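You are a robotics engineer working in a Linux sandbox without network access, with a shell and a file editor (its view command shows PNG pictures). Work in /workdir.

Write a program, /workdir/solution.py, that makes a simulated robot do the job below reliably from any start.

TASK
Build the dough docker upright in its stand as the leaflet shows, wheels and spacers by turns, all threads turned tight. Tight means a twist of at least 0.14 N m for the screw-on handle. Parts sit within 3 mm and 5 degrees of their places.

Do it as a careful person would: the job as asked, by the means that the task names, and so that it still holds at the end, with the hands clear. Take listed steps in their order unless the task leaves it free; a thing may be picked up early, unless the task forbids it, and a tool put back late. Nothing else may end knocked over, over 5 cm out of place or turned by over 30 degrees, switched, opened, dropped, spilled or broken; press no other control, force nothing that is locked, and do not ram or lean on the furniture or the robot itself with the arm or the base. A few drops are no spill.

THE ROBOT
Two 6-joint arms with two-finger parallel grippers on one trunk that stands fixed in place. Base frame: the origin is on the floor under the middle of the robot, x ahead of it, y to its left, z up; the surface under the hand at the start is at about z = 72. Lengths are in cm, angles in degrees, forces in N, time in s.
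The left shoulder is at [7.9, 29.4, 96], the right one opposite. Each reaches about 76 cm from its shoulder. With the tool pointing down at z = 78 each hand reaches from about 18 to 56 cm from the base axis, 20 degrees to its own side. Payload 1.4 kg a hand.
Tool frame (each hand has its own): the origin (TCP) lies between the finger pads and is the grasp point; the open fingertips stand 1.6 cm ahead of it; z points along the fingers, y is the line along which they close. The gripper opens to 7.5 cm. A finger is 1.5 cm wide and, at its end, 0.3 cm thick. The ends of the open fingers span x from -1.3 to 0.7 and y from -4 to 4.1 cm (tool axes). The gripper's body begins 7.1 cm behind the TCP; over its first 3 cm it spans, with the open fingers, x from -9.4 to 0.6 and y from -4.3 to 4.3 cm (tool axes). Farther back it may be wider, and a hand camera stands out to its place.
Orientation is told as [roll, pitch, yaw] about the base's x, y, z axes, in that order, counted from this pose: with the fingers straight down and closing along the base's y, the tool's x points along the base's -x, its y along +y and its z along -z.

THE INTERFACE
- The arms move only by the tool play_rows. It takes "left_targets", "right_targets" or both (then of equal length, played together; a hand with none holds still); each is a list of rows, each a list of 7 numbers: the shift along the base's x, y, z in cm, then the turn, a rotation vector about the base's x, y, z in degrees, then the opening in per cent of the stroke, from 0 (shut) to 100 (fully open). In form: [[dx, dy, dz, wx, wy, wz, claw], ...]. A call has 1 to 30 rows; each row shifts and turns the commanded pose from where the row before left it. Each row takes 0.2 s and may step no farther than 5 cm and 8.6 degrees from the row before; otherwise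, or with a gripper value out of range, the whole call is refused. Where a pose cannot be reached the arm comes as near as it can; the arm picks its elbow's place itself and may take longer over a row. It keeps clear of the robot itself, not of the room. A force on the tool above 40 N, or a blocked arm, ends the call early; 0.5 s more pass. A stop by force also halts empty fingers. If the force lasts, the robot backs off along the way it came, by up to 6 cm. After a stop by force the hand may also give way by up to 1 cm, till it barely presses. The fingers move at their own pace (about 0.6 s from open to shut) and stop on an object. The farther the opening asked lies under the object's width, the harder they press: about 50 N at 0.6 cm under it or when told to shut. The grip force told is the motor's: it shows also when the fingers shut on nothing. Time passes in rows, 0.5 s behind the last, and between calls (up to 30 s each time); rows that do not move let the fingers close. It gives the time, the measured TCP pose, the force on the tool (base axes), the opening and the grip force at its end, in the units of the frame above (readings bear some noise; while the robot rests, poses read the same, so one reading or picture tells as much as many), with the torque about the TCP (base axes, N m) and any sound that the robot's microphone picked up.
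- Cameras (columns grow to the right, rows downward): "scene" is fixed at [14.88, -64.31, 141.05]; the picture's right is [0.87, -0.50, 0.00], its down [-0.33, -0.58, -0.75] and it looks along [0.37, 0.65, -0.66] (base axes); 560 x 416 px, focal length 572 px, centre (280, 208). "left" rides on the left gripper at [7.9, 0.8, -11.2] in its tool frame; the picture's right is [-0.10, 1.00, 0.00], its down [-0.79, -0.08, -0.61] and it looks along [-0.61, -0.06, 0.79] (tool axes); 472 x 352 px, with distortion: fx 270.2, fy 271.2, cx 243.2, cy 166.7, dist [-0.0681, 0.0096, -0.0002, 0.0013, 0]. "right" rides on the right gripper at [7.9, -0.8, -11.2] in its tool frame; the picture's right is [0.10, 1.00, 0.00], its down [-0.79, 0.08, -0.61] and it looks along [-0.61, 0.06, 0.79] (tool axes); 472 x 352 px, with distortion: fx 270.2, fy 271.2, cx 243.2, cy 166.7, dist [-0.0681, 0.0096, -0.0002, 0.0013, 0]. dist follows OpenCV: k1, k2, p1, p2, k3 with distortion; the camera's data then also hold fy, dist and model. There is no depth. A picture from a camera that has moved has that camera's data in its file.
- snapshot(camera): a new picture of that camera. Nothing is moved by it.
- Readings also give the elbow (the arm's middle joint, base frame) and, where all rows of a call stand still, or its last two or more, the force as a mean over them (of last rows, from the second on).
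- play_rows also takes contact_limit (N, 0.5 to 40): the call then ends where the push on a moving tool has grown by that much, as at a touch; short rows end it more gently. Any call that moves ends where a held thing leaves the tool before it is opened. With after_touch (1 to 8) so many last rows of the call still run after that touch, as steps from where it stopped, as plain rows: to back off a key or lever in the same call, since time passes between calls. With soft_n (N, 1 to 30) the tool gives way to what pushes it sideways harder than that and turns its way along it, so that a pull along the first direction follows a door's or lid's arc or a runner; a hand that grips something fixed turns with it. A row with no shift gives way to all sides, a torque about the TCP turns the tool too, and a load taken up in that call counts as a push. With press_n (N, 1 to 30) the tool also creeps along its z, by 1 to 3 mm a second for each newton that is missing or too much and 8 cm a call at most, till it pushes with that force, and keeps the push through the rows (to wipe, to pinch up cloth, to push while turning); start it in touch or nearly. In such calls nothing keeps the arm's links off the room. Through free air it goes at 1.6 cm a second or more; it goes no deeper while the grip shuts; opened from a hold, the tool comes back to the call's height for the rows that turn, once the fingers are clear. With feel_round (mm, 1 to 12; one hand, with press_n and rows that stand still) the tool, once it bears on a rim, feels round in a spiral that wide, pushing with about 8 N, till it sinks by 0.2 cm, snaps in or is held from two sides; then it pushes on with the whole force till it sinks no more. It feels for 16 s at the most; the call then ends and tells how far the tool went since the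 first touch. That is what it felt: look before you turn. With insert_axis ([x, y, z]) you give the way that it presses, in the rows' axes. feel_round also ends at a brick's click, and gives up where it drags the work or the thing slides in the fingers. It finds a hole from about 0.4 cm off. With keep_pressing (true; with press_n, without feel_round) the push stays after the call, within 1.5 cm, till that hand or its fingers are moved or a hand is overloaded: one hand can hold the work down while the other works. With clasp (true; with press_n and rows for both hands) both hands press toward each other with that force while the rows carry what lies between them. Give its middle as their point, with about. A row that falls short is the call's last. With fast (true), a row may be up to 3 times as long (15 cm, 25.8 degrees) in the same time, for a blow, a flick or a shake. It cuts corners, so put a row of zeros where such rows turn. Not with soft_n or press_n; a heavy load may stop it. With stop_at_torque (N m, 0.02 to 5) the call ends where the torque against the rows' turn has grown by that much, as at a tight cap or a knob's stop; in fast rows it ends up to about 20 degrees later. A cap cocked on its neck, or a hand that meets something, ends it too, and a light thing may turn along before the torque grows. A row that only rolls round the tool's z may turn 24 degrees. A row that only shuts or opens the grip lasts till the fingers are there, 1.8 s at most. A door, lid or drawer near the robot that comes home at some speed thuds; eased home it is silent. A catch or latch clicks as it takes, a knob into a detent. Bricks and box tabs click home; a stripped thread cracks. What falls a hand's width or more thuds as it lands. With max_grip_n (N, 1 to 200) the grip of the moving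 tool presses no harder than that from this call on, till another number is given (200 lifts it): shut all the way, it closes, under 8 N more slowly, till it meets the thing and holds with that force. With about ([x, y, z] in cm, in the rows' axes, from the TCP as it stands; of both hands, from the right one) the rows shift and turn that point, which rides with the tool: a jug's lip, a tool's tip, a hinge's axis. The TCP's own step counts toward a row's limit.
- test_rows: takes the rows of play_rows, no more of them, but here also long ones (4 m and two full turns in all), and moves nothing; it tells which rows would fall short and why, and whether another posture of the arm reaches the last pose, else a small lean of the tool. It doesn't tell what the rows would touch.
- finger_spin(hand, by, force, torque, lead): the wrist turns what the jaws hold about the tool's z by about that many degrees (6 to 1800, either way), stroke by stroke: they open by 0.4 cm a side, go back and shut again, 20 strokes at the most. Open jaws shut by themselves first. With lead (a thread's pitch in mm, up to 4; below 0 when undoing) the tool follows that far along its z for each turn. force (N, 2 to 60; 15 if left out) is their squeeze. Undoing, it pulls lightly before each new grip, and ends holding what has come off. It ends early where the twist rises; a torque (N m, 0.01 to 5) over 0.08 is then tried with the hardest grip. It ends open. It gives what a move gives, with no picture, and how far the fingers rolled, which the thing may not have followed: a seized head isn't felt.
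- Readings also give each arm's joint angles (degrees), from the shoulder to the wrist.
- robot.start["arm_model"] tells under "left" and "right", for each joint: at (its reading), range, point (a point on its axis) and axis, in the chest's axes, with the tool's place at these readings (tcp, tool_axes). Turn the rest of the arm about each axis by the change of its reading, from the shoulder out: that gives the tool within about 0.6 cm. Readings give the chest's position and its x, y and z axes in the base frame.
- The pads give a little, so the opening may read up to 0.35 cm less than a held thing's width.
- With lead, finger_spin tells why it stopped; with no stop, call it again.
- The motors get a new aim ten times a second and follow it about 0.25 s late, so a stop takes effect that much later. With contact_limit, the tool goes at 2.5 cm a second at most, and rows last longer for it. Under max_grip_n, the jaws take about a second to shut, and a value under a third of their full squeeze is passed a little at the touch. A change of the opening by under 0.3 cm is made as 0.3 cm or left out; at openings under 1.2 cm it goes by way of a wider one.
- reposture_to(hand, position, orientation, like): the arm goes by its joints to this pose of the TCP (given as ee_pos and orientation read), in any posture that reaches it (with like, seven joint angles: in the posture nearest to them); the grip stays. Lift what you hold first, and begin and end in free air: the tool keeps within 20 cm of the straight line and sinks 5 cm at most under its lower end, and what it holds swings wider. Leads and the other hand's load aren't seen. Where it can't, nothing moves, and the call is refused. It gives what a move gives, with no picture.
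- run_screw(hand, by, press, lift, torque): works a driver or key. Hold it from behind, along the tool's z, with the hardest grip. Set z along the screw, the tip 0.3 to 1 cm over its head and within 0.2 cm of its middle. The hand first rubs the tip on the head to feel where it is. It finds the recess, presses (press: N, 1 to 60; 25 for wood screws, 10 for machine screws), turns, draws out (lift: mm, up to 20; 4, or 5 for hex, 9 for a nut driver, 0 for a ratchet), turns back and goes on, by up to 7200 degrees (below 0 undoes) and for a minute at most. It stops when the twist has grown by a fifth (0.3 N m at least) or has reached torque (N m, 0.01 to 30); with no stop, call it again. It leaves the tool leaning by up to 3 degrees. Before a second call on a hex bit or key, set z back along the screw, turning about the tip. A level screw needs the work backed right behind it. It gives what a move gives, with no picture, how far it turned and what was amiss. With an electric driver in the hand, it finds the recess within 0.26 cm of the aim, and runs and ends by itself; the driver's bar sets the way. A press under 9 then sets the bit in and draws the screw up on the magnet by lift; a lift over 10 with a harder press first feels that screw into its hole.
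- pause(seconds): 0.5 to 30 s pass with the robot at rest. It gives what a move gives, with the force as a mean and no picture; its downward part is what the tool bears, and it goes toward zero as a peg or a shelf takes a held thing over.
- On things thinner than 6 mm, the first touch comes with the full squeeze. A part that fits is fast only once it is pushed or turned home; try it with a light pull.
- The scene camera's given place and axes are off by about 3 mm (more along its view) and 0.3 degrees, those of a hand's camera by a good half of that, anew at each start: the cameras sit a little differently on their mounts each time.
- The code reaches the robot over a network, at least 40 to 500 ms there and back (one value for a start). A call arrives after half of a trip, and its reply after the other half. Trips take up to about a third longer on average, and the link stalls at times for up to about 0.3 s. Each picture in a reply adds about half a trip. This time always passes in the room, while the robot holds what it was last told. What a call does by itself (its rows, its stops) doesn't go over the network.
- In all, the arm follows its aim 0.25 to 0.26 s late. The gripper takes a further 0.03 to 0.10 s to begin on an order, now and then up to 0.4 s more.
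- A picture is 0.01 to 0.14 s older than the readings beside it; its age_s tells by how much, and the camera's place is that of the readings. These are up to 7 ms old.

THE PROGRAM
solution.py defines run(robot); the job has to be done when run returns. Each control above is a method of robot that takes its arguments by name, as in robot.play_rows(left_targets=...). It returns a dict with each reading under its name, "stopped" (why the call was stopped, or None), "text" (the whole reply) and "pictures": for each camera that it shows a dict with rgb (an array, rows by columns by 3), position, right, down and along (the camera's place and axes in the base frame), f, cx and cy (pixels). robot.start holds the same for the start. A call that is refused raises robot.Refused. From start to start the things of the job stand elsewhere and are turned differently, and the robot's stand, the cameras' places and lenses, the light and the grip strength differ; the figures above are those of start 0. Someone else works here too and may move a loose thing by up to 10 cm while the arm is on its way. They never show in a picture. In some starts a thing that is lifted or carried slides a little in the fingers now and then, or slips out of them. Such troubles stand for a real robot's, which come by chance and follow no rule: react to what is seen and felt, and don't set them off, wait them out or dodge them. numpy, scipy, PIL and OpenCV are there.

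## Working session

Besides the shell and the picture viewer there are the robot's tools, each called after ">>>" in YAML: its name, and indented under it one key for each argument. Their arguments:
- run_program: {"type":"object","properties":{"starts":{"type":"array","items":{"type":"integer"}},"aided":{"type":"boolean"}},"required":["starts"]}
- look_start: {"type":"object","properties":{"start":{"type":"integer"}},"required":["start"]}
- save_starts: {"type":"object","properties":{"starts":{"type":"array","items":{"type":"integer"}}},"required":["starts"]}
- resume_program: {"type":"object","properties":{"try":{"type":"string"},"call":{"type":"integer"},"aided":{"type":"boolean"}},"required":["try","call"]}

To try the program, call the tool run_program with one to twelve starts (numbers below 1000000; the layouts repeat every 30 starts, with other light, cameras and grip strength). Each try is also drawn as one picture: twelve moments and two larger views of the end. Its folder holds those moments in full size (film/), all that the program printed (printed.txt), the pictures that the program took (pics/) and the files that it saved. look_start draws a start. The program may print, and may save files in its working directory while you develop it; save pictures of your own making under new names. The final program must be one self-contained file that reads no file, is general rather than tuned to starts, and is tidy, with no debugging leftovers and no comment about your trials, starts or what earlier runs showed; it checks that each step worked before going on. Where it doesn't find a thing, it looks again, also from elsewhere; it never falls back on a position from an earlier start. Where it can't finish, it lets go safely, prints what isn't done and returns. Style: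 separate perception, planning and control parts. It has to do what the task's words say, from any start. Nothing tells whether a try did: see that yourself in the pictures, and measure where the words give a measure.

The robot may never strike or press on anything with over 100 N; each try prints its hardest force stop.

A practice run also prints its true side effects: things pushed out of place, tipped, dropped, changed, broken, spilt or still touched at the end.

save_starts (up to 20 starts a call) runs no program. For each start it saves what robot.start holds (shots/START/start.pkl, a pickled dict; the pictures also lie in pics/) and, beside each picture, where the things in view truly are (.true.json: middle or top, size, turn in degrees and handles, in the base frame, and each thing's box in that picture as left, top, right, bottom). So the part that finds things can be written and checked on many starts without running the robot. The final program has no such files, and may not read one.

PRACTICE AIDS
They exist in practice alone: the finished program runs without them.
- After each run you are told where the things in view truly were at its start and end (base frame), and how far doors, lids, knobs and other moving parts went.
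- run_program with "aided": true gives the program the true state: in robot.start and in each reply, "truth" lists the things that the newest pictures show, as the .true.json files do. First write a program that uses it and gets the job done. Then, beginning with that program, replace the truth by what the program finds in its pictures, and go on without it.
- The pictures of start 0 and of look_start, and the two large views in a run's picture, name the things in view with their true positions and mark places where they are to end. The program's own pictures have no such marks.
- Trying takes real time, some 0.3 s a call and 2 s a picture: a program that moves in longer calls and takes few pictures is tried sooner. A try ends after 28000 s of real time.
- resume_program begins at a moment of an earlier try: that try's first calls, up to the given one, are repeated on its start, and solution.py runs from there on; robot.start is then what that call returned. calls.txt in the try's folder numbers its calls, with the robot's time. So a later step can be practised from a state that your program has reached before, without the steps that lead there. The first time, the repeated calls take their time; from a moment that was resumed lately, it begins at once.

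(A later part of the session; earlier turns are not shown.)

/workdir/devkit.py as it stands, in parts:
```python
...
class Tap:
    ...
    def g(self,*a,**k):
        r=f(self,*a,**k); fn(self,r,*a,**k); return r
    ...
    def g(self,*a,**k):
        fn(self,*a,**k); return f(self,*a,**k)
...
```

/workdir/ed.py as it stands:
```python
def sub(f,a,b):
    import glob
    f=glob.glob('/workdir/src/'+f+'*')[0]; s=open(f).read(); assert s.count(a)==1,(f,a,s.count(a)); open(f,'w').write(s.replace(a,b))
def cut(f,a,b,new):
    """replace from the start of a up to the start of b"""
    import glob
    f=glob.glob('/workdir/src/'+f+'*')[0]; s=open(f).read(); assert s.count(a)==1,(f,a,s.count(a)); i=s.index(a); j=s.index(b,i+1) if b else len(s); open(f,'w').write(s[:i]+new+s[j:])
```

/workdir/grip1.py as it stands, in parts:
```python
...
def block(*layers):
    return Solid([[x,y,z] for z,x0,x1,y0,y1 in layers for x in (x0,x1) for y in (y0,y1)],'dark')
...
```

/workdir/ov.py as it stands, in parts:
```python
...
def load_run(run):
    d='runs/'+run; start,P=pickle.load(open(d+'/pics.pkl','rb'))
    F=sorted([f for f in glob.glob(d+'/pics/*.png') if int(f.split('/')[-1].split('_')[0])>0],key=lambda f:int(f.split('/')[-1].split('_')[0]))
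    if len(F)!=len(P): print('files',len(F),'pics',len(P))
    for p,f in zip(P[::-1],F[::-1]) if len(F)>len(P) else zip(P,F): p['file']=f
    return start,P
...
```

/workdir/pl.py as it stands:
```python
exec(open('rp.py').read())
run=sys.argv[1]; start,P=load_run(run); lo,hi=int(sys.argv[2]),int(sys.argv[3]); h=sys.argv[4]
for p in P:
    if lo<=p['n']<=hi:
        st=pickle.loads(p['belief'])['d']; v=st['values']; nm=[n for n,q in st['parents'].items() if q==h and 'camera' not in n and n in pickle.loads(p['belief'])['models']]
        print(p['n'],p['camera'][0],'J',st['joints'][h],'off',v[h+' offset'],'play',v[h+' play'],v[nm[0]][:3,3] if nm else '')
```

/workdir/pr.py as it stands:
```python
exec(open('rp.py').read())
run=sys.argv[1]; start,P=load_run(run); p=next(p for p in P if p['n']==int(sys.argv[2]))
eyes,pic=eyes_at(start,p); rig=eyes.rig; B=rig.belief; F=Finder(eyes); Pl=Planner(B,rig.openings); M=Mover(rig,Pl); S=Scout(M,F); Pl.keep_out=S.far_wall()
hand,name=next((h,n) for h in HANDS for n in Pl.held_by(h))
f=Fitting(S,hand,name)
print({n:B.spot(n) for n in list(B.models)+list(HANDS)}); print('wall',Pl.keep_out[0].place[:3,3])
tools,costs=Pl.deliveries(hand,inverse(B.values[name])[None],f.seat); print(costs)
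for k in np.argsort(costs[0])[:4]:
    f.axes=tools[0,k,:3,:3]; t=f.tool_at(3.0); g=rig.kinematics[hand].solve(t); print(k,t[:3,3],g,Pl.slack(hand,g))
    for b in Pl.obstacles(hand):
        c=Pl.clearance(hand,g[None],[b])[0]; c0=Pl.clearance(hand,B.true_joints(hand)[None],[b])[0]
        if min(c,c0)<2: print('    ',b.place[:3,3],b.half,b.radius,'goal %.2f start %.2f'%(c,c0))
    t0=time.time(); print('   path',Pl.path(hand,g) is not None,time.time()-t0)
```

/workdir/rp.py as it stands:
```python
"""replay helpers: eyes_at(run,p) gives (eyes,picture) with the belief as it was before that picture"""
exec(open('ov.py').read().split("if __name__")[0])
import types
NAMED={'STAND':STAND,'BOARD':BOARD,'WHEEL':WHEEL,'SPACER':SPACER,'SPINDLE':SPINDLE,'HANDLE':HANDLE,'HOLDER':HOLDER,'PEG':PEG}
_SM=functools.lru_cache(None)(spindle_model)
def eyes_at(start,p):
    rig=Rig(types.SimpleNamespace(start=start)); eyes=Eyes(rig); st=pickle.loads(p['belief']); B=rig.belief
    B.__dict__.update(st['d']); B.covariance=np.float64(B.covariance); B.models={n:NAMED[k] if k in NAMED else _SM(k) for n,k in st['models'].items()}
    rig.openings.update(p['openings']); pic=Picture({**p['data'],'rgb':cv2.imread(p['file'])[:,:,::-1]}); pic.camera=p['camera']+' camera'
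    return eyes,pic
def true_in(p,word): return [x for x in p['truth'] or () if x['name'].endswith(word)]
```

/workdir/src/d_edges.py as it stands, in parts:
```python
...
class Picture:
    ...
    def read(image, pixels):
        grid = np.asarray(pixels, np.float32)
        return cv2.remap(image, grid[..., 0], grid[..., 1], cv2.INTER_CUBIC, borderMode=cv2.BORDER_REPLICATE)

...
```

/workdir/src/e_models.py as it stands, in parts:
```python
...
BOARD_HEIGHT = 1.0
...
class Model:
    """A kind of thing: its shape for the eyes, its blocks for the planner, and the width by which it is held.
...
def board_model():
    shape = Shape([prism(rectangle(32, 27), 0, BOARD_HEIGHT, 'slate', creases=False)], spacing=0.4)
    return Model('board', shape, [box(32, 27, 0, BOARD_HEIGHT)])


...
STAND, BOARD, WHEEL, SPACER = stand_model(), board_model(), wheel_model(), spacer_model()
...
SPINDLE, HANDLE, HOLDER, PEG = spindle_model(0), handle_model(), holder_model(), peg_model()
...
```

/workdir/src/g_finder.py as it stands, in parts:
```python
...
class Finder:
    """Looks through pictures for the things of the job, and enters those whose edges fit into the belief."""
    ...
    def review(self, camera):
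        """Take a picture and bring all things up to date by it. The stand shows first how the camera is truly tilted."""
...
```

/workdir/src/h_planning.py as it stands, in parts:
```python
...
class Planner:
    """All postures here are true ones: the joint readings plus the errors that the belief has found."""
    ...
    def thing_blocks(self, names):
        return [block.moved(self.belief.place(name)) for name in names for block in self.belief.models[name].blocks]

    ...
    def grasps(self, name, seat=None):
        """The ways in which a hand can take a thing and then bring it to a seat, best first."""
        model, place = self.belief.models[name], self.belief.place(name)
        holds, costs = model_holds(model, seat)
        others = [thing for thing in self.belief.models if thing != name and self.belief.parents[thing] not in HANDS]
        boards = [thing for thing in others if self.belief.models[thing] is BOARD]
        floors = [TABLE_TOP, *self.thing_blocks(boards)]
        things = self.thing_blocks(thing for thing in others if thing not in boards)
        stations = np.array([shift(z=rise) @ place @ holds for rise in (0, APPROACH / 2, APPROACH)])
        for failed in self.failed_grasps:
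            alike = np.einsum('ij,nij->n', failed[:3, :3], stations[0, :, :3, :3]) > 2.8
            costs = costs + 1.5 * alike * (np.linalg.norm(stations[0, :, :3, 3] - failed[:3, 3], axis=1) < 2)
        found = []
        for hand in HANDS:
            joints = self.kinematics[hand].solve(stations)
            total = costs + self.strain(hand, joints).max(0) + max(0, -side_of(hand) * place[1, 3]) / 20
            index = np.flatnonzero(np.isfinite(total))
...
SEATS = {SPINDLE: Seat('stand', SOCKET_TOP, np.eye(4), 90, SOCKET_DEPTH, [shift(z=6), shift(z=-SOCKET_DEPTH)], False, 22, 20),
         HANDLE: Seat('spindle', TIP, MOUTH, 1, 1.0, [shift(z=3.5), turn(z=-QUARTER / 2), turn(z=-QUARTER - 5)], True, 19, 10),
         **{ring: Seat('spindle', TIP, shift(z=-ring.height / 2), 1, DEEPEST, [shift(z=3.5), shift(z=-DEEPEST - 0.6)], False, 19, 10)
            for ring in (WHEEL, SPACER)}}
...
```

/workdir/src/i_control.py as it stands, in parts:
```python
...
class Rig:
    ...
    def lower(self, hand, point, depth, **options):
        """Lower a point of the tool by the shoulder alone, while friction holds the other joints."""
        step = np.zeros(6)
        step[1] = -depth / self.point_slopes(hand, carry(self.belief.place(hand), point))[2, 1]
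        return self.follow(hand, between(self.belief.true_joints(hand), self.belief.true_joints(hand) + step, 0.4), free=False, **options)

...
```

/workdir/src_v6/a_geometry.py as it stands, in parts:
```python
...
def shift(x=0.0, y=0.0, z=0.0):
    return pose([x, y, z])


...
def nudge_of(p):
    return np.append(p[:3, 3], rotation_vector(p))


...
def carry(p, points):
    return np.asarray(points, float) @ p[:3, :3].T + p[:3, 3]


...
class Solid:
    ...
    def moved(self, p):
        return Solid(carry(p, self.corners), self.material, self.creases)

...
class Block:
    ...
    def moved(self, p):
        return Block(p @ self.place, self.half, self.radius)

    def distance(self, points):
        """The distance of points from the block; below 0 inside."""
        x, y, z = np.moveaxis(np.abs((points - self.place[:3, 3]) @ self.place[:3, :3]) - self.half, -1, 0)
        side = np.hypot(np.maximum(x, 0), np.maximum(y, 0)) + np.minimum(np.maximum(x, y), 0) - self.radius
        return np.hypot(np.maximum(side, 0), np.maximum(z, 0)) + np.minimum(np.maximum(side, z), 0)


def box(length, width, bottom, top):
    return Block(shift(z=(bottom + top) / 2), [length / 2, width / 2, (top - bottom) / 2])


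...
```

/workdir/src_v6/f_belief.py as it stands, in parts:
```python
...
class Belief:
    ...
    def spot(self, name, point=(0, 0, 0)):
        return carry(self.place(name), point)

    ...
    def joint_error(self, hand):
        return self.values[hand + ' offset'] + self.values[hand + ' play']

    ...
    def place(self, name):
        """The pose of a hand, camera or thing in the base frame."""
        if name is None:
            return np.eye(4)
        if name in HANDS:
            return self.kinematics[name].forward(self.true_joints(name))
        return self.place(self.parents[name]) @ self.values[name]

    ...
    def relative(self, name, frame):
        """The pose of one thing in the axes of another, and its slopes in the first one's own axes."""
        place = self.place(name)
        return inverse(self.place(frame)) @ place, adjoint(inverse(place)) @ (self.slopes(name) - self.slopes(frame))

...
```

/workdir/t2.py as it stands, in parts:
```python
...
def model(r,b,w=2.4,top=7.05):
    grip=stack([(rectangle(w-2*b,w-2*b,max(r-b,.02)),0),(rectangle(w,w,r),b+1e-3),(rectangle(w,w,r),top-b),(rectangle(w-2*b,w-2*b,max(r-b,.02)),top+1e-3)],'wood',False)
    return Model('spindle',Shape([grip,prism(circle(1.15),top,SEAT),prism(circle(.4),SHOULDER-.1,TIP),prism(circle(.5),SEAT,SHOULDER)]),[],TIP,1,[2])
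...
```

```bash
cd /workdir && ls runs/030_start161/state*; awk '$1>=335' runs/030_start161/log.txt | cut -c1-150 | head -70
```

```text
runs/030_start161/state_112.pkl
runs/030_start161/state_150.pkl
runs/030_start161/state_191.pkl
runs/030_start161/state_235.pkl
runs/030_start161/state_270.pkl
runs/030_start161/state_30.pkl
runs/030_start161/state_309.pkl
runs/030_start161/state_342.pkl
runs/030_start161/state_69.pkl
 335  593.9    see right wheel 1 ok 0.58/0.58 len 226 share 0.52 surp 1 [-0.14 -0.05 -0.09  0.35 -0.78 -1.66]
 335  593.9    see right spindle ok 0.81 len 201 share 0.44 surp 1 [ 0.15 -0.03 -0.04 -0.07 -0.11 -0.18]
 335  593.9  OFF push [-0.08 -0.02 -2.53] tilt 0.4 yaw -10.1 [0.1  0.05 0.05]
 336  597.1   go straight left [29.85 10.26 91.04] miss [-0.03 -0.09 -0.05] F [-0.2 -0.8  1.7] Tz -0.03 w 5.35
 337  597.1    see right wheel 1 ok 0.50/0.53 len 223 share 0.46 surp 1 [-0.18 -0.03 -0.08 -1.9   0.84  3.11]
 337  597.1    see right spindle ok 0.82 len 78 share 0.17 surp 1 [ 0.12  0.02 -0.07 -0.11 -0.03 -0.1 ]
 337  597.1  OFF push [-0.07 -0.04 -5.72] tilt 0.5 yaw -10.0 [0.12 0.06 0.06]
 339  601.2   go straight left [27.02 12.6  97.11] miss [-0.02  0.03  0.1 ] F [ 0.6  0.4 -1.4] Tz -0.05 w 6.93
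 339  601.2 SHOWS top ring left
 340  601.2    see left stand ok 0.83 len 53 share 0.06 surp 0 [ 0.    0.01 -0.01  0.01 -0.   -0.  ]
 340  601.2    see left spindle ok 0.56/0.56 len 236 share 0.40 surp 1 [ 0.08 -0.01  0.08  0.14 -0.58  0.59]
 340  601.2    see left top ring ok 0.72/0.72 len 564 share 0.90 surp 0 [-0.01  0.02  0.    0.52 -0.68 -0.38]
 341  606.5   go visit right [ 29.85 -33.01 100.85] miss [-0.15 -0.01 -0.15] F [-2.8  2.  -2.4] Tz -0.04 w 7.49
 342  609.8   go visit left [ 30.04  32.95 100.96] miss [ 0.03 -0.05 -0.04] F [ 0.5 -1.  -0.4] Tz 0.09 w 6.93
 342  609.8 STEP spacer 7
 342  609.8 VIEWS spacer
 342  609.8 PICK spacer 1 right cost 1.00 [ 27.33 -18.63  73.53] slope 0 tilt 31 
 343  615.1   go visit right [ 27.19 -19.29  79.74] miss [-0.22 -0.15 -0.15] F [-1.3 -1.   2. ] Tz -0.05 w 4.2
 344  615.1    see right stand ok 0.83 len 260 share 0.49 surp 20 [ 0.38  0.73 -0.13 -0.48  0.24  0.74]
 344  615.1    see right board 0 ok 0.99 len 322 share 0.37 surp 17 [-0.06 -0.05  0.27  0.19  0.3  -0.11]
 344  615.1    see right board 1 ok 0.95 len 197 share 0.67 surp 14 [-0.27 -0.13 -0.22 -0.05 -0.65 -0.26]
 344  615.1    see right spacer 1 ok 0.84/0.90 len 221 share 1.00 surp 2 [-0.27  0.21 -0.42  2.56  2.15 -0.01]
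 344  615.1 SAY no grasp fits the spacer.
 344  615.1 VIEWS spacer
 344  615.1 SAY no hand can get at the spacer.
 344  615.1 VIEWS spacer
 345  622.0   go visit right [ 21.61 -21.78  90.38] miss [-0.1   0.4   0.06] F [ 0.1 -1.1 -1.5] Tz 0.07 w 7.49
 346  622.0    see right right ok 0.85 len 226 share 1.00 surp 1 [ 0.03 -0.01 -0.02 -0.08 -0.05 -0.  ]
 346  622.0    see right stand ok 0.88 len 124 share 0.21 surp 2 [-0.23  0.32 -0.39  0.39  0.42 -0.07]
 346  622.0    see right board 0 ok 0.83 len 477 share 0.58 surp 3 [ 0.02  0.01 -0.18 -0.28 -0.3  -0.1 ]
 346  622.0    see right board 1 ok 0.92 len 83 share 0.16 surp 4 [ 0.02 -0.07 -0.23  0.35 -0.18 -0.05]
 346  622.0    see right wheel 0 ok 0.69/0.70 len 123 share 0.41 surp 0 [ 0.26  0.48 -0.26  1.49  0.26 -0.3 ]
 346  622.0    find spacer [ 27.4 -18.6  73.6] 0.87 ok
 346  622.0    see right handle ok 0.91 len 46 share 0.24 surp 2 [-0.04  0.05 -0.06  0.06  0.   -0.08]
 346  622.0 PICK spacer 0 right cost 0.99 [ 27.35 -18.56  73.5 ] slope 0 tilt 31 
 347  628.5   go visit right [ 26.97 -19.28  79.78] miss [-0.45 -0.21 -0.09] F [0.6 0.5 1.3] Tz -0.1 w 4.2
 348  628.5    see right stand ok 0.85 len 257 share 0.49 surp 10 [ 0.47  0.21  0.04 -0.48 -0.04  0.21]
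 348  628.5    see right board 0 ok 0.99 len 323 share 0.37 surp 8 [-0.02 -0.01  0.19  0.13  0.21 -0.11]
 348  628.5    see right board 1 ok 0.95 len 193 share 0.66 surp 11 [-0.27 -0.08 -0.09 -0.16 -0.62 -0.32]
 348  628.5    see right spacer 0 ok 0.85/0.89 len 225 share 1.00 surp 1 [-0.23  0.03 -0.34  2.27  1.8  -0.  ]
 348  628.5 SAY no grasp fits the spacer.
 348  628.5 VIEWS spacer
 348  628.5 SAY no hand can get at the spacer.
 348  628.5 VIEWS spacer
 349  635.4   go visit right [ 21.63 -21.93  90.42] miss [-0.08  0.34  0.12] F [ 0.3 -1.4 -2. ] Tz 0.0 w 7.49
 350  635.4    see right right ok 0.86 len 226 share 1.00 surp 1 [ 0.03 -0.01 -0.02 -0.09 -0.04  0.02]
 350  635.4    see right stand ok 0.90 len 135 share 0.23 surp 2 [-0.24  0.3  -0.37  0.38  0.41 -0.07]
 350  635.4    see right board 0 ok 0.82 len 471 share 0.57 surp 1 [-0.    0.02 -0.12 -0.09 -0.13 -0.05]
 350  635.4    see right board 1 ok 0.96 len 78 share 0.14 surp 2 [ 0.04 -0.05 -0.17  0.27 -0.12 -0.04]
 350  635.4    see right wheel 0 ok 0.69/0.69 len 159 share 0.52 surp 0 [ 0.13  0.26 -0.18  1.54  0.97 -0.22]
 350  635.4    find spacer [ 27.4 -18.6  73.6] 0.89 ok
 350  635.4    see right handle ok 0.90 len 40 share 0.22 surp 1 [-0.03 -0.   -0.09  0.05  0.01 -0.07]
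 350  635.4 PICK spacer 0 right cost 0.99 [ 27.34 -18.55  73.5 ] slope 0 tilt 31 
 351  641.9   go visit right [ 27.26 -19.27  79.84] miss [-0.16 -0.21 -0.03] F [0.  0.8 0.3] Tz -0.04 w 4.2
 352  641.9    see right stand ok 0.85 len 252 share 0.48 surp 9 [ 0.48  0.19  0.06 -0.41 -0.14  0.15]
 352  641.9    see right board 0 ok 0.99 len 327 share 0.38 surp 7 [-0.03 -0.    0.19  0.16  0.27 -0.09]
 352  641.9    see right board 1 ok 0.96 len 193 share 0.66 surp 9 [-0.24 -0.04 -0.05 -0.18 -0.57 -0.32]
 352  641.9    see right spacer 0 ok 0.84/0.89 len 225 share 1.00 surp 2 [-0.2   0.07 -0.4   2.71  1.7  -0.  ]
 352  641.9 SAY no grasp fits the spacer.
 352  641.9 VIEWS spacer
 352  641.9 SAY no hand can get at the spacer.
 352  641.9 VIEWS spacer
 353  648.9   go visit right [ 21.74 -21.99  90.38] miss [0.03 0.28 0.1 ] F [-1.  -1.6 -1.6] Tz 0.08 w 7.49
 354  648.9    see right right ok 0.85 len 226 share 1.00 surp 1 [ 0.02 -0.01 -0.02 -0.08 -0.06 -0.03]
 354  648.9    see right stand ok 0.89 len 142 share 0.24 surp 1 [-0.19  0.25 -0.32  0.34  0.34 -0.09]
 354  648.9    see right board 0 ok 0.80 len 473 share 0.58 surp 2 [-0.03  0.02 -0.12 -0.09 -0.15 -0.01]
 354  648.9    see right board 1 ok 0.94 len 76 share 0.14 surp 1 [ 0.06 -0.04 -0.12  0.2  -0.08 -0.02]
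 354  648.9    see right spindle NO 0.95 len 27 share 0.07 surp 3 [-0.32  0.02  0.17 -0.28  0.06 -1.04]
 354  648.9    see right wheel 0 ok 0.68/0.71 len 181 share 0.61 surp 0 [ 0.15  0.28 -0.18  1.5   1.12 -0.36]
 354  648.9    find spacer [ 27.4 -18.6  73.6] 0.85 ok
```

```bash
cd /workdir && python3 pl.py 030_start161 340 350 right; python3 ov.py 030_start161 344 346; cat > x1.py <<'E'
exec(open('rp.py').read())
start,P=load_run('030_start161'); p=next(p for p in P if p['n']==344)
eyes,pic=eyes_at(start,p); F=Finder(eyes); eyes.snap=lambda c:pic; B=eyes.belief; F.wanted.update({WHEEL:1,SPACER:1,SPINDLE:0})
print(eyes.rig.kinematics['right'].range.T)
for n in ('spacer 1','board 0','board 1','stand'): print(n,B.spot(n),nudge_of(B.place(n))[3:])
print(B.joint_error('right'),B.joints['right'])
F.review('right')
for n in ('spacer 1','board 0','board 1','stand'): print(n,B.spot(n),nudge_of(B.place(n))[3:])
print(B.joint_error('right')); print(B.relative('spacer 1','board 0')[0][:3,2:].T)
print([ (x['name'],x['centre']) for x in p['truth']])
E
python3 x1.py
```

```text
340 l J [ 57.17 -20.59 131.12  20.55  89.28   0.78] off [ 0.14 -0.27  0.18 -1.24 -1.13 -1.58] play [-0.01 -0.09 -0.18  0.37 -0.01  0.14] 
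344 r J [ 15.3    7.43 143.57  27.17  60.58 -82.58] off [ 0.13 -0.27  0.17 -1.23 -1.13 -1.59] play [-0. -0. -0.  0. -0.  0.] 
346 r J [ 28.1   -3.58 126.72  62.96  90.98   0.2 ] off [-0.27 -0.08  0.06 -1.2  -1.35 -1.77] play [-0.07  0.04  0.02 -0.   -0.   -0.  ] 
348 r J [ 15.84   7.03 143.98  27.08  60.8  -80.57] off [-0.24 -0.12 -0.   -1.2  -1.3  -1.77] play [-0.   -0.04 -0.01 -0.    0.   -0.  ] 
350 r J [ 27.89  -3.79 126.87  63.03  91.24   0.59] off [-0.36 -0.02 -0.04 -1.16 -1.33 -1.89] play [-0.04  0.02  0.01 -0.    0.   -0.  ] 
[[-148.  -88.    2.  -88.    2. -118.]
 [ 173.  118.  175.   88.  178.  118.]]
spacer 1 [ 27.33 -18.63  73.53] [ 0.   -0.05  1.36]
board 0 [ 33.49 -18.37  71.97] [  0.75   0.06 179.07]
board 1 [38.63 37.   71.99] [  -0.47    0.1  -176.14]
stand [30.2   9.85 71.95] [ 0.52  0.54 62.45]
[ 0.13 -0.27  0.17 -1.23 -1.13 -1.59] [ 15.3    7.43 143.57  27.17  60.58 -82.58]
spacer 1 [ 27.09 -18.43  73.15] [2.52 2.12 1.37]
board 0 [ 33.51 -18.32  71.99] [  0.75   0.01 179.07]
board 1 [38.65 37.05 71.99] [  -0.55    0.13 -176.12]
stand [30.21  9.9  71.95] [ 0.51  0.52 62.46]
[-0.86  0.16  0.31 -1.44 -1.37 -2.03]
[[-0.03  0.04  1.  ]
 [ 6.42  0.22  1.11]]
[('docker stand', [30.1, 9.6, 74.6]), ('docker spindle', [30.0, 9.6, 84.1]), ('spiked wheel', [29.5, 25.9, 73.9]), ('red spacer', [30.0, 9.6, 82.9]), ('spiked wheel', [30.0, 9.6, 89.9]), ('red spacer', [30.0, 9.6, 85.7]), ('spiked wheel', [30.0, 9.6, 84.3]), ('red spacer', [26.8, -18.7, 73.5]), ('spiked wheel', [30.0, 9.6, 87.1]), ('red spacer', [30.0, 9.6, 88.5]), ('spiked wheel', [30.0, 9.6, 81.5]), ('screw-on handle', [41.1, -26.0, 74.2]), ('docker parts board', [32.9, -18.4, 73.7]), ('spiked wheel board', [38.9, 36.4, 72.5]), ('docker leaflet', [63.8, -5.6, 85.3]), ('red towel', [39.9, 65.2, 74.2])]
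```

View /workdir/v/a.png

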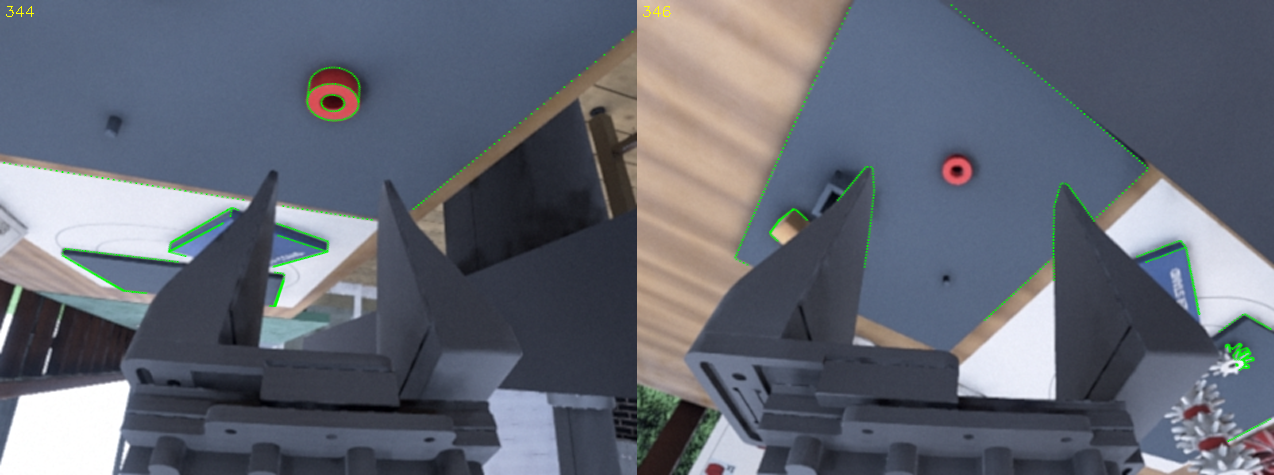

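```bash
cd /workdir && python3 - <<'E'
from ed import *
sub('e_models',"return Model('board', shape, [box(32, 27, 0, BOARD_HEIGHT)])","return Model('board', shape, [box(32, 27, -2, BOARD_HEIGHT)])")
sub('h_planning',"        things = self.thing_blocks(thing for thing in others if thing not in boards)\n","""        sunk = min(block.distance(carry(place, model.skin)).min() for block in floors)
        floors = [block.moved(shift(z=min(sunk, 0))) for block in floors]
        things = self.thing_blocks(thing for thing in others if thing not in boards)
""")
sub('h_planning','''"""The ways in which a hand can take a thing and then bring it to a seat, best first."""''','''"""The ways in which a hand can take a thing and then bring it to a seat, best first.

        Where the thing seems to be sunk into the ground, the ground is taken to lie that much lower.
        """''')
E
cat >> x1.py <<'E'
Pl=Planner(B,eyes.rig.openings); print([[(g.hand,round(g.cost,1)) for g in Pl.grasps('spacer 1',s)[:3]] for s in (SEATS[SPACER],None)])
E
python3 x1.py | tail -1; awk '$1>=100 && $1<=135' runs/030_start151/log.txt | cut -c1-150 | grep -v "go trim"
```

```text
[[('left', np.float64(1.0)), ('left', np.float64(1.0)), ('right', np.float64(1.0))], [('right', np.float64(0.2)), ('right', np.float64(0.3)), ('right', np.float64(0.3))]]
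 102  177.4    see right wheel 3 ok 0.61/0.61 len 253 share 0.60 surp 0 [ 0.03 -0.03  0.07  1.27  0.37  0.42]
 102  177.4    see right spindle ok 0.76 len 246 share 0.43 surp 0 [-0.05  0.02  0.02 -0.04  0.07 -0.39]
 102  177.4    see left wheel 3 ok 0.73/0.73 len 693 share 0.92 surp 0 [-0.01  0.    0.01 -0.23 -0.21 -0.18]
 102  177.4    see left spindle ok 0.81 len 242 share 0.32 surp 3 [-0.09  0.03  0.08  0.1   0.16 -0.2 ]
 102  177.4  OFF keep_in_sight [ 0.13  0.   -0.02] tilt 0.9 yaw -29.8 [0.03 0.03 0.03]
 108  181.3    see right wheel 3 ok 0.57/0.58 len 265 share 0.63 surp 0 [ 0.06  0.03 -0.04  0.78  0.16  0.03]
 108  181.3    see right spindle ok 0.76 len 243 share 0.42 surp 1 [-0.01  0.06 -0.02  0.03  0.03 -0.26]
 108  181.3    see left wheel 3 ok 0.73/0.73 len 693 share 0.92 surp 0 [-0.02  0.01  0.01 -0.16 -0.17 -0.11]
 108  181.3    see left spindle ok 0.84 len 238 share 0.32 surp 1 [-0.04 -0.01  0.06  0.03  0.08 -0.11]
 108  181.3  OFF keep_in_sight [ 0.06 -0.05 -0.1 ] tilt 0.9 yaw -29.6 [0.03 0.02 0.03]
 109  183.2   go lower left [40.91  4.15 96.27] miss [0.02 0.08 0.11] F [-0.2  0.8  1.3] Tz -0.03 w 5.35
 111  183.2    see right wheel 3 ok 0.54/0.57 len 270 share 0.61 surp 1 [-0.05  0.   -0.04  2.47 -1.14 -2.21]
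 111  183.2    see right spindle ok 0.78 len 222 share 0.38 surp 0 [-0.04  0.05 -0.01 -0.09  0.02 -1.11]
 111  183.2    see left wheel 3 ok 0.74/0.74 len 693 share 0.92 surp 0 [-0.04  0.01  0.02 -0.32 -0.07 -0.13]
 111  183.2    see left spindle ok 0.86 len 218 share 0.30 surp 0 [-0.02  0.   -0.01  0.15  0.15 -0.26]
 111  183.2  OFF engage [ 0.11 -0.08 -0.67] tilt 1.7 yaw -29.5 [0.04 0.03 0.05]
 112  185.2   go straight left [41.25  4.   95.57] miss [ 0.43 -0.07  1.18] F [ 2.2 -2.9  5.2] Tz 0.05 w 5.35
 113  185.2    see right wheel 3 ok 0.50/0.52 len 262 share 0.63 surp 1 [ 0.11  0.12 -0.17  0.39  1.8  -1.06]
 113  185.2    see right spindle ok 0.83 len 199 share 0.33 surp 9 [-0.05 -0.02  0.01  0.61 -0.6  -0.42]
 113  185.2  OFF push [ 0.03 -0.2  -1.43] tilt 1.3 yaw -30.0 [0.06 0.13 0.05]
 114  186.3   go straight left [40.94  3.8  95.58] miss [-0.16 -0.1  -0.19] F [-3.6  3.6 -1.6] Tz -0.02 w 5.35
 115  187.7   go straight left [41.53  3.78 95.49] miss [ 0.46 -0.12  1.08] F [-0.1  0.9  6. ] Tz -0.01 w 5.35
 116  187.7    see right wheel 3 ok 0.56/0.58 len 238 share 0.56 surp 0 [ 0.1  -0.02  0.09  0.86  3.47  0.04]
 116  187.7    see right spindle ok 0.79/0.79 len 200 share 0.34 surp 1 [ 0.02  0.06  0.    0.91 -0.99 -0.73]
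 116  187.7  OFF push [ 0.01 -0.23 -1.31] tilt 0.2 yaw -29.6 [0.07 0.18 0.06]
 117  189.0   go straight left [41.3   3.68 95.76] miss [-0.12  0.01 -0.14] F [ 1.7 -0.5 -1.7] Tz 0.03 w 5.35
 118  190.6   go straight left [41.54  3.66 95.59] miss [ 0.17 -0.04  1.18] F [-0.2  0.2  8.8] Tz -0.02 w 5.35
 119  190.6    see right wheel 3 ok 0.61/0.61 len 257 share 0.60 surp 1 [0.06 0.05 0.01 0.36 0.6  0.14]
 119  190.6    see right spindle ok 0.79 len 200 share 0.33 surp 1 [ 0.01  0.06  0.    0.26 -0.29 -1.16]
 119  190.6  OFF push [-0.01 -0.15 -1.28] tilt 1.0 yaw -29.9 [0.08 0.2  0.07]
 120  191.8   go straight left [41.21  3.72 95.68] miss [-0.28  0.1  -0.25] F [-4.   2.3 -2.1] Tz 0.03 w 5.35
 121  193.5   go straight left [41.71  3.64 99.82] miss [ 0.09  0.1  -0.09] F [-2.9  2.3 -1.7] Tz 0.0 w 5.35
 121  193.5 SAY the wheel hangs on the shoulder of the spindle.
 121  193.5 PRESENT
 122  198.4   go visit right [ 22.96 -49.95 101.17] miss [-0.04  0.05  0.17] F [ 1.4  0.2 -0.7] Tz 0.01 w 7.49
 123  199.2   go visit left [41.6   3.67 99.9 ] miss [-0.02  0.13 -0.01] F [-0.6 -0.2 -1.8] Tz 0.0 w 5.35
 124  199.2    see left wheel 3 ok 0.72/0.72 len 673 share 0.93 surp 0 [ 0.09 -0.05  0.08 -0.18  0.12 -0.31]
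 124  199.2    see left spindle ok 0.77 len 184 share 0.22 surp 5 [ 0.55  0.51 -0.29  0.58 -0.53  0.69]
 125  204.4   go visit right [34.73 -7.68 98.99] miss [0.25 0.1  0.11] F [3.8 2.4 2.2] Tz -0.01 w 7.49
 126  204.4    see right spindle ok 0.74/0.76 len 275 share 0.48 surp 3 [ 0.17 -0.07  0.29 -2.18  0.62  0.19]
 126  204.4    see right wheel 3 ok 0.59/0.60 len 284 share 0.81 surp 1 [ 0.04  0.16 -0.51  0.64  0.85 -0.13]
 126  204.4 ENGAGE
 127  205.9   go straight left [40.64  3.99 97.69] miss [ 0.03  0.18 -0.1 ] F [ 3.8 -2.5  1. ] Tz 0.0 w 5.35
 132  208.2    see right wheel 3 ok 0.57/0.57 len 297 share 0.72 surp 1 [ 0.13 -0.14  0.15  0.19 -0.76  1.4 ]
 132  208.2    see right spindle ok 0.78 len 276 share 0.48 surp 0 [-0.02  0.01  0.05 -0.02  0.01  0.03]
 132  208.2    see left wheel 3 ok 0.74/0.74 len 676 share 0.94 surp 1 [ 0.05 -0.06  0.49 -0.74 -0.67 -0.67]
 132  208.2    see left spindle ok 0.78/0.79 len 240 share 0.28 surp 3 [-0.01  0.08  0.15  1.36 -0.4   2.06]
 132  208.2    see right wheel 3 ok 0.57/0.57 len 297 share 0.72 surp 1 [ 0.13 -0.14  0.15  0.19 -0.76  1.4 ]
 132  208.2    see right spindle ok 0.78 len 276 share 0.48 surp 0 [-0.02  0.01  0.05 -0.02  0.01  0.03]
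 132  208.2    see left wheel 3 ok 0.74 len 672 share 0.94 surp 5 [-0.03 -0.02  0.37 -0.73 -0.25 -1.05]
 132  208.2    see left spindle ok 0.78 len 241 share 0.28 surp 1 [ 0.01  0.07 -0.06  0.33  0.27 -0.22]
 132  208.2  OFF keep_in_sight [-0.46  0.09  0.69] tilt 1.3 yaw -29.7 [0.04 0.03 0.03]
```

```bash
cd /workdir && awk '$1>=198 && $1<=219' runs/030_start162/log.txt | cut -c1-150 | grep -v "go trim"; echo; awk '$1>=205 && $1<=211' runs/030_start179/log.txt | cut -c1-150; python3 pr.py 030_start179 210
```

```text
 201  355.4    see left spacer 3 ok 0.72/0.75 len 53 share 0.47 surp 1 [-0.13 -0.12 -0.13  1.59 -0.28  0.04]
 201  355.4    see left spindle ok 0.78 len 231 share 0.52 surp 6 [ 0.18  0.02 -0.03 -0.08 -0.17  4.67]
 201  355.4    see right spacer 3 ok 0.86 len 189 share 0.77 surp 0 [ 0.05  0.01 -0.02  0.16 -0.19  0.06]
 201  355.4    see right spindle ok 0.75/0.76 len 250 share 0.44 surp 1 [-0.02  0.05  0.07 -0.24  0.05 -1.51]
 201  355.4  OFF keep_in_sight [ 0.11 -0.08  0.32] tilt 0.9 yaw -39.8 [0.04 0.03 0.03]
 204  357.9    see left spacer 3 ok 0.68/0.70 len 53 share 0.49 surp 0 [-0.03 -0.13 -0.01  1.05 -0.08  0.03]
 204  357.9    see left spindle ok 0.79 len 234 share 0.52 surp 1 [ 0.06  0.    0.01 -0.03 -0.07 -0.66]
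 204  357.9    see right spacer 3 ok 0.86 len 189 share 0.77 surp 0 [ 0.06  0.   -0.03  0.07 -0.07  0.05]
 204  357.9    see right spindle ok 0.79 len 250 share 0.44 surp 1 [-0.07  0.07  0.03  0.1   0.15 -1.55]
 204  357.9  OFF keep_in_sight [ 0.02 -0.04  0.33] tilt 0.8 yaw -40.0 [0.03 0.02 0.03]
 205  360.8   go lower right [37.64  6.78 95.79] miss [ 0.12  0.04 -0.32] F [-2.4 -2.8 -0.6] Tz 0.0 w 2.27
 207  360.8    see left spacer 3 ok 0.80 len 49 share 0.45 surp 1 [-0.04 -0.14  0.07 -0.02  0.31  0.02]
 207  360.8    see left spindle ok 0.84 len 197 share 0.43 surp 1 [ 0.04 -0.01 -0.01 -0.06 -0.02  4.55]
 207  360.8    see right spacer 3 ok 0.78 len 178 share 0.73 surp 0 [ 0.07 -0.   -0.04  0.04  0.03  0.02]
 207  360.8    see right spindle ok 0.69/0.69 len 233 share 0.40 surp 1 [-0.02  0.    0.08  0.7  -0.49  0.44]
 207  360.8  OFF engage [-0.14 -0.08 -0.92] tilt 1.5 yaw -40.1 [0.05 0.03 0.04]
 208  363.6   go straight right [37.83  7.25 95.74] miss [0.35 0.53 1.38] F [2.5 4.  3.5] Tz 0.01 w 2.27
 209  363.6    see left spacer 3 ok 0.80 len 55 share 0.47 surp 2 [-0.19 -0.24 -0.33 -0.06  0.64 -0.04]
 209  363.6    see left spindle ok 0.83 len 189 share 0.42 surp 11 [ 0.03  0.03  0.01  0.73 -0.94  2.46]
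 209  363.6  OFF push [ 0.04 -0.24 -1.39] tilt 2.0 yaw -40.1 [0.06 0.12 0.05]
 210  365.3   go straight right [38.02  7.04 95.96] miss [0.19 0.1  0.18] F [-4.2 -5.7 -2.3] Tz -0.04 w 2.27
 211  366.8   go straight right [38.03  7.3  95.63] miss [0.23 0.36 1.27] F [0.6 0.8 3.3] Tz 0.01 w 2.27
 212  366.8    see left spacer 3 ok 0.70/0.71 len 51 share 0.46 surp 1 [ 0.02 -0.21  0.1  -1.86  0.88 -0.25]
 212  366.8    see left spindle ok 0.84 len 197 share 0.43 surp 9 [ 0.03  0.06 -0.01  0.7  -0.9  -0.61]
 212  366.8  OFF push [ 0.01 -0.23 -1.11] tilt 2.1 yaw -39.9 [0.06 0.17 0.06]
 213  368.5   go straight right [38.22  7.2  96.06] miss [0.09 0.06 0.02] F [-3.4 -3.1 -1.3] Tz -0.01 w 2.27
 214  369.9   go straight right [38.17  7.4  95.67] miss [0.1  0.28 1.32] F [1.4 2.4 4.9] Tz -0.05 w 2.27
 215  369.9    see left spacer 3 ok 0.69/0.73 len 53 share 0.47 surp 1 [-0.02 -0.19  0.02 -2.3   2.93  0.28]
 215  369.9    see left spindle ok 0.85 len 195 share 0.43 surp 1 [ 0.04  0.01 -0.01  0.18 -0.36 -1.19]
 215  369.9  OFF push [ 0.01 -0.23 -1.13] tilt 0.6 yaw -40.0 [0.06 0.21 0.06]
 216  371.6   go straight right [38.25  7.12 96.04] miss [ 0.03 -0.07  0.03] F [-2.5 -2.9 -1.2] Tz -0.03 w 2.27
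 217  373.6   go straight right [38.59  7.27 99.92] miss [0.21 0.03 0.08] F [-0.3  0.  -0.3] Tz -0.01 w 2.27
 217  373.6 SAY the spacer hangs on the shoulder of the spindle.
 217  373.6 PRESENT
 218  374.7   go visit right [38.5   7.35 99.96] miss [0.11 0.11 0.12] F [0.6 0.5 0.1] Tz 0.02 w 2.27
 219  374.7    see right spacer 3 ok 0.93 len 186 share 0.77 surp 2 [ 0.08  0.02  0.   -0.01  1.72  0.02]
 219  374.7    see right spindle ok 0.67/0.68 len 179 share 0.31 surp 2 [ 0.17  0.07  0.05 -1.16  1.36  0.02]

 205  317.0   go trim right [ 43.54 -15.05  74.46] miss [0.07 0.07 0.06] F [-1.5 -2.2  1.1] Tz 0.04 w 4.17
 206  318.0   go trim right [ 43.49 -15.07  74.45] miss [0.08 0.05 0.05] F [ 1.1 -0.9  0.7] Tz 0.01 w 4.17
 207  318.0    see right spacer 1 ok 0.79 len 231 share 1.00 surp 1 [-0.01 -0.1   0.1  -0.25  0.24 -0.02]
 208  319.7   grip right True 2.24
 209  321.2   go straight right [ 43.3  -15.23  79.15] miss [-0.19 -0.15 -0.2 ] F [-0.1 -1.1 -2. ] Tz 0.05 w 2.24
 210  321.2    see right spacer 1 ok 0.86 len 175 share 0.72 surp 1 [ 0.06  0.14 -0.06  1.94  0.41 -0.01]
 210  321.2 HELD spacer 1 [ 0.    0.01  0.03 -0.51 -2.09  0.33] [ 1.52 -0.41  0.07 -2.11  1.8  -1.79]
 210  321.2 PRESENT
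 210  321.2 SAY the spacer cannot be brought to its seat as it is held.
 210  321.2 LAY_DOWN right spacer 1
 211  326.5   go visit right [ 38.43 -18.05  79.89] miss [-0.08  0.13 -0.01] F [ 2.9  1.4 -1.4] Tz 0.05 w 2.24
{'stand': array([48.13,  3.32, 71.88]), 'board 0': array([ 44.27, -29.91,  72.01]), 'wheel 0': array([52.57, 19.15, 73.86]), 'spacer 1': array([ 43.08, -15.77,  77.84]), 'spacer 2': array([ 32.89, -30.15,  73.53]), 'handle': array([ 35.27, -34.89,  74.24]), 'spindle': array([48.2 ,  3.34, 73.14]), 'holder': array([ 46.15, -37.06,  73.01]), 'peg': array([ 49.52, -23.92,  72.98]), 'wheel 1': array([34.95, 31.25, 74.07]), 'wheel 4': array([42.08, 18.47, 73.92]), 'board 1': array([44.72, 30.12, 72.  ]), 'left': array([ 29.81,  33.18, 100.81]), 'right': array([ 43.3 , -15.23,  79.15])}
wall [ 76.44 -25.06  76.84]
[[ inf  inf  inf  inf  inf  inf  inf  inf  inf  inf  inf  inf  inf  inf  inf  inf  inf  inf  inf  inf  inf  inf  inf 0.64 0.11 0.03 0.17 1.24  inf  inf  inf  inf  inf  inf  inf  inf]]
25 [48.03  3.04 99.74] [38.07 47.35 36.02 66.11 89.05 -2.49] 19.770746345910126
   path True 0.632906436920166
24 [47.97  3.1  99.74] [39.14 47.9  34.97 66.93 94.71  7.04] 18.947009330182752
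   path True 0.6542389392852783
26 [48.1   2.99 99.74] [ 37.01  48.51  33.81  67.78  83.42 -12.03] 18.09322011967508
   path True 0.6054878234863281
23 [47.92  3.17 99.74] [ 40.17  50.43  30.08  70.55 100.22  16.68] 15.321650009037498
   path True 0.777461051940918
```

```bash
cd /workdir && ls && wc -l src/*.py && cat build.py mk.sh ed.py
```

```text
__pycache__
a.txt
an2.py
an4.py
b.txt
build.py
cal1.py
cal2.pkl
cal2.py
cal3.py
cams3.pkl
dbg.py
dev.py
devkit.py
dims.py
e1.py
e2.py
e3.py
e4.py
e5.py
ed.py
f1.txt
f2.txt
fake.py
fc.py
fc2.py
ft.py
ft2.py
g1.pkl
g1.py
g2.py
g3.py
gl.py
grip1.py
gt.py
he.py
kin.py
kn.py
last.sh
lf.py
lib.py
mk.sh
mont.py
mt.py
old_a_geometry.py
old_b_edges.py
old_c_shapes.py
ov.py
p1.py
p2.py
p3.py
p4.py
p5.py
p6.py
p7.py
p8.py
p9.py
pcommon.py
pics
pl.py
pr.py
ro.py
ro2.py
ro3.py
ro4.py
ro5.py
rp.py
runs
sg.py
shots
slides.py
sm.py
solution.py
src
src_v1
src_v2
src_v3
src_v4
src_v5
src_v6
st.py
start0
sv.py
t1.py
t10.py
t11.py
t12.py
t2.py
t3.py
t4.py
t5.py
t6.py
t7.py
t8.py
t9.py
tools.py
tr.py
v
x1.py
x2.py
x3.py
   211 src/a_geometry.py
    90 src/b_kinematics.py
   262 src/d_edges.py
   148 src/e_models.py
   139 src/f_belief.py
   138 src/g_eyes.py
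   221 src/g_finder.py
   291 src/h_planning.py
   166 src/i_control.py
    56 src/j_mover.py
    85 src/k_scout.py
   122 src/l_hands.py
   272 src/m_fitting.py
   163 src/n_job.py
  2364 total
import glob
def source(): return ''.join(open(f).read() for f in sorted(glob.glob('/workdir/src/*.py')))
if __name__=='__main__':
    open('/workdir/solution.py','w').write(source()); open('/workdir/lib.py','w').write(source())
#!/bin/sh
# usage: mk.sh [state.pkl] [extra.py] -> solution.py = sources + devkit
cd /workdir; (cat src/*.py devkit.py
if [ -n "$1" ]; then python3 -c "import base64,zlib,sys;print('STATE=pickle.loads(zlib.decompress(base64.b64decode(%r)))'%base64.b64encode(zlib.compress(open('$1','rb').read())))"; else echo STATE=None; fi
if [ -n "$2" ]; then cat $2; fi) > solution.py; python3 -c "import ast;ast.parse(open('solution.py').read())"
def sub(f,a,b):
    import glob
    f=glob.glob('/workdir/src/'+f+'*')[0]; s=open(f).read(); assert s.count(a)==1,(f,a,s.count(a)); open(f,'w').write(s.replace(a,b))
def cut(f,a,b,new):
    """replace from the start of a up to the start of b"""
    import glob
    f=glob.glob('/workdir/src/'+f+'*')[0]; s=open(f).read(); assert s.count(a)==1,(f,a,s.count(a)); i=s.index(a); j=s.index(b,i+1) if b else len(s); open(f,'w').write(s[:i]+new+s[j:])
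```

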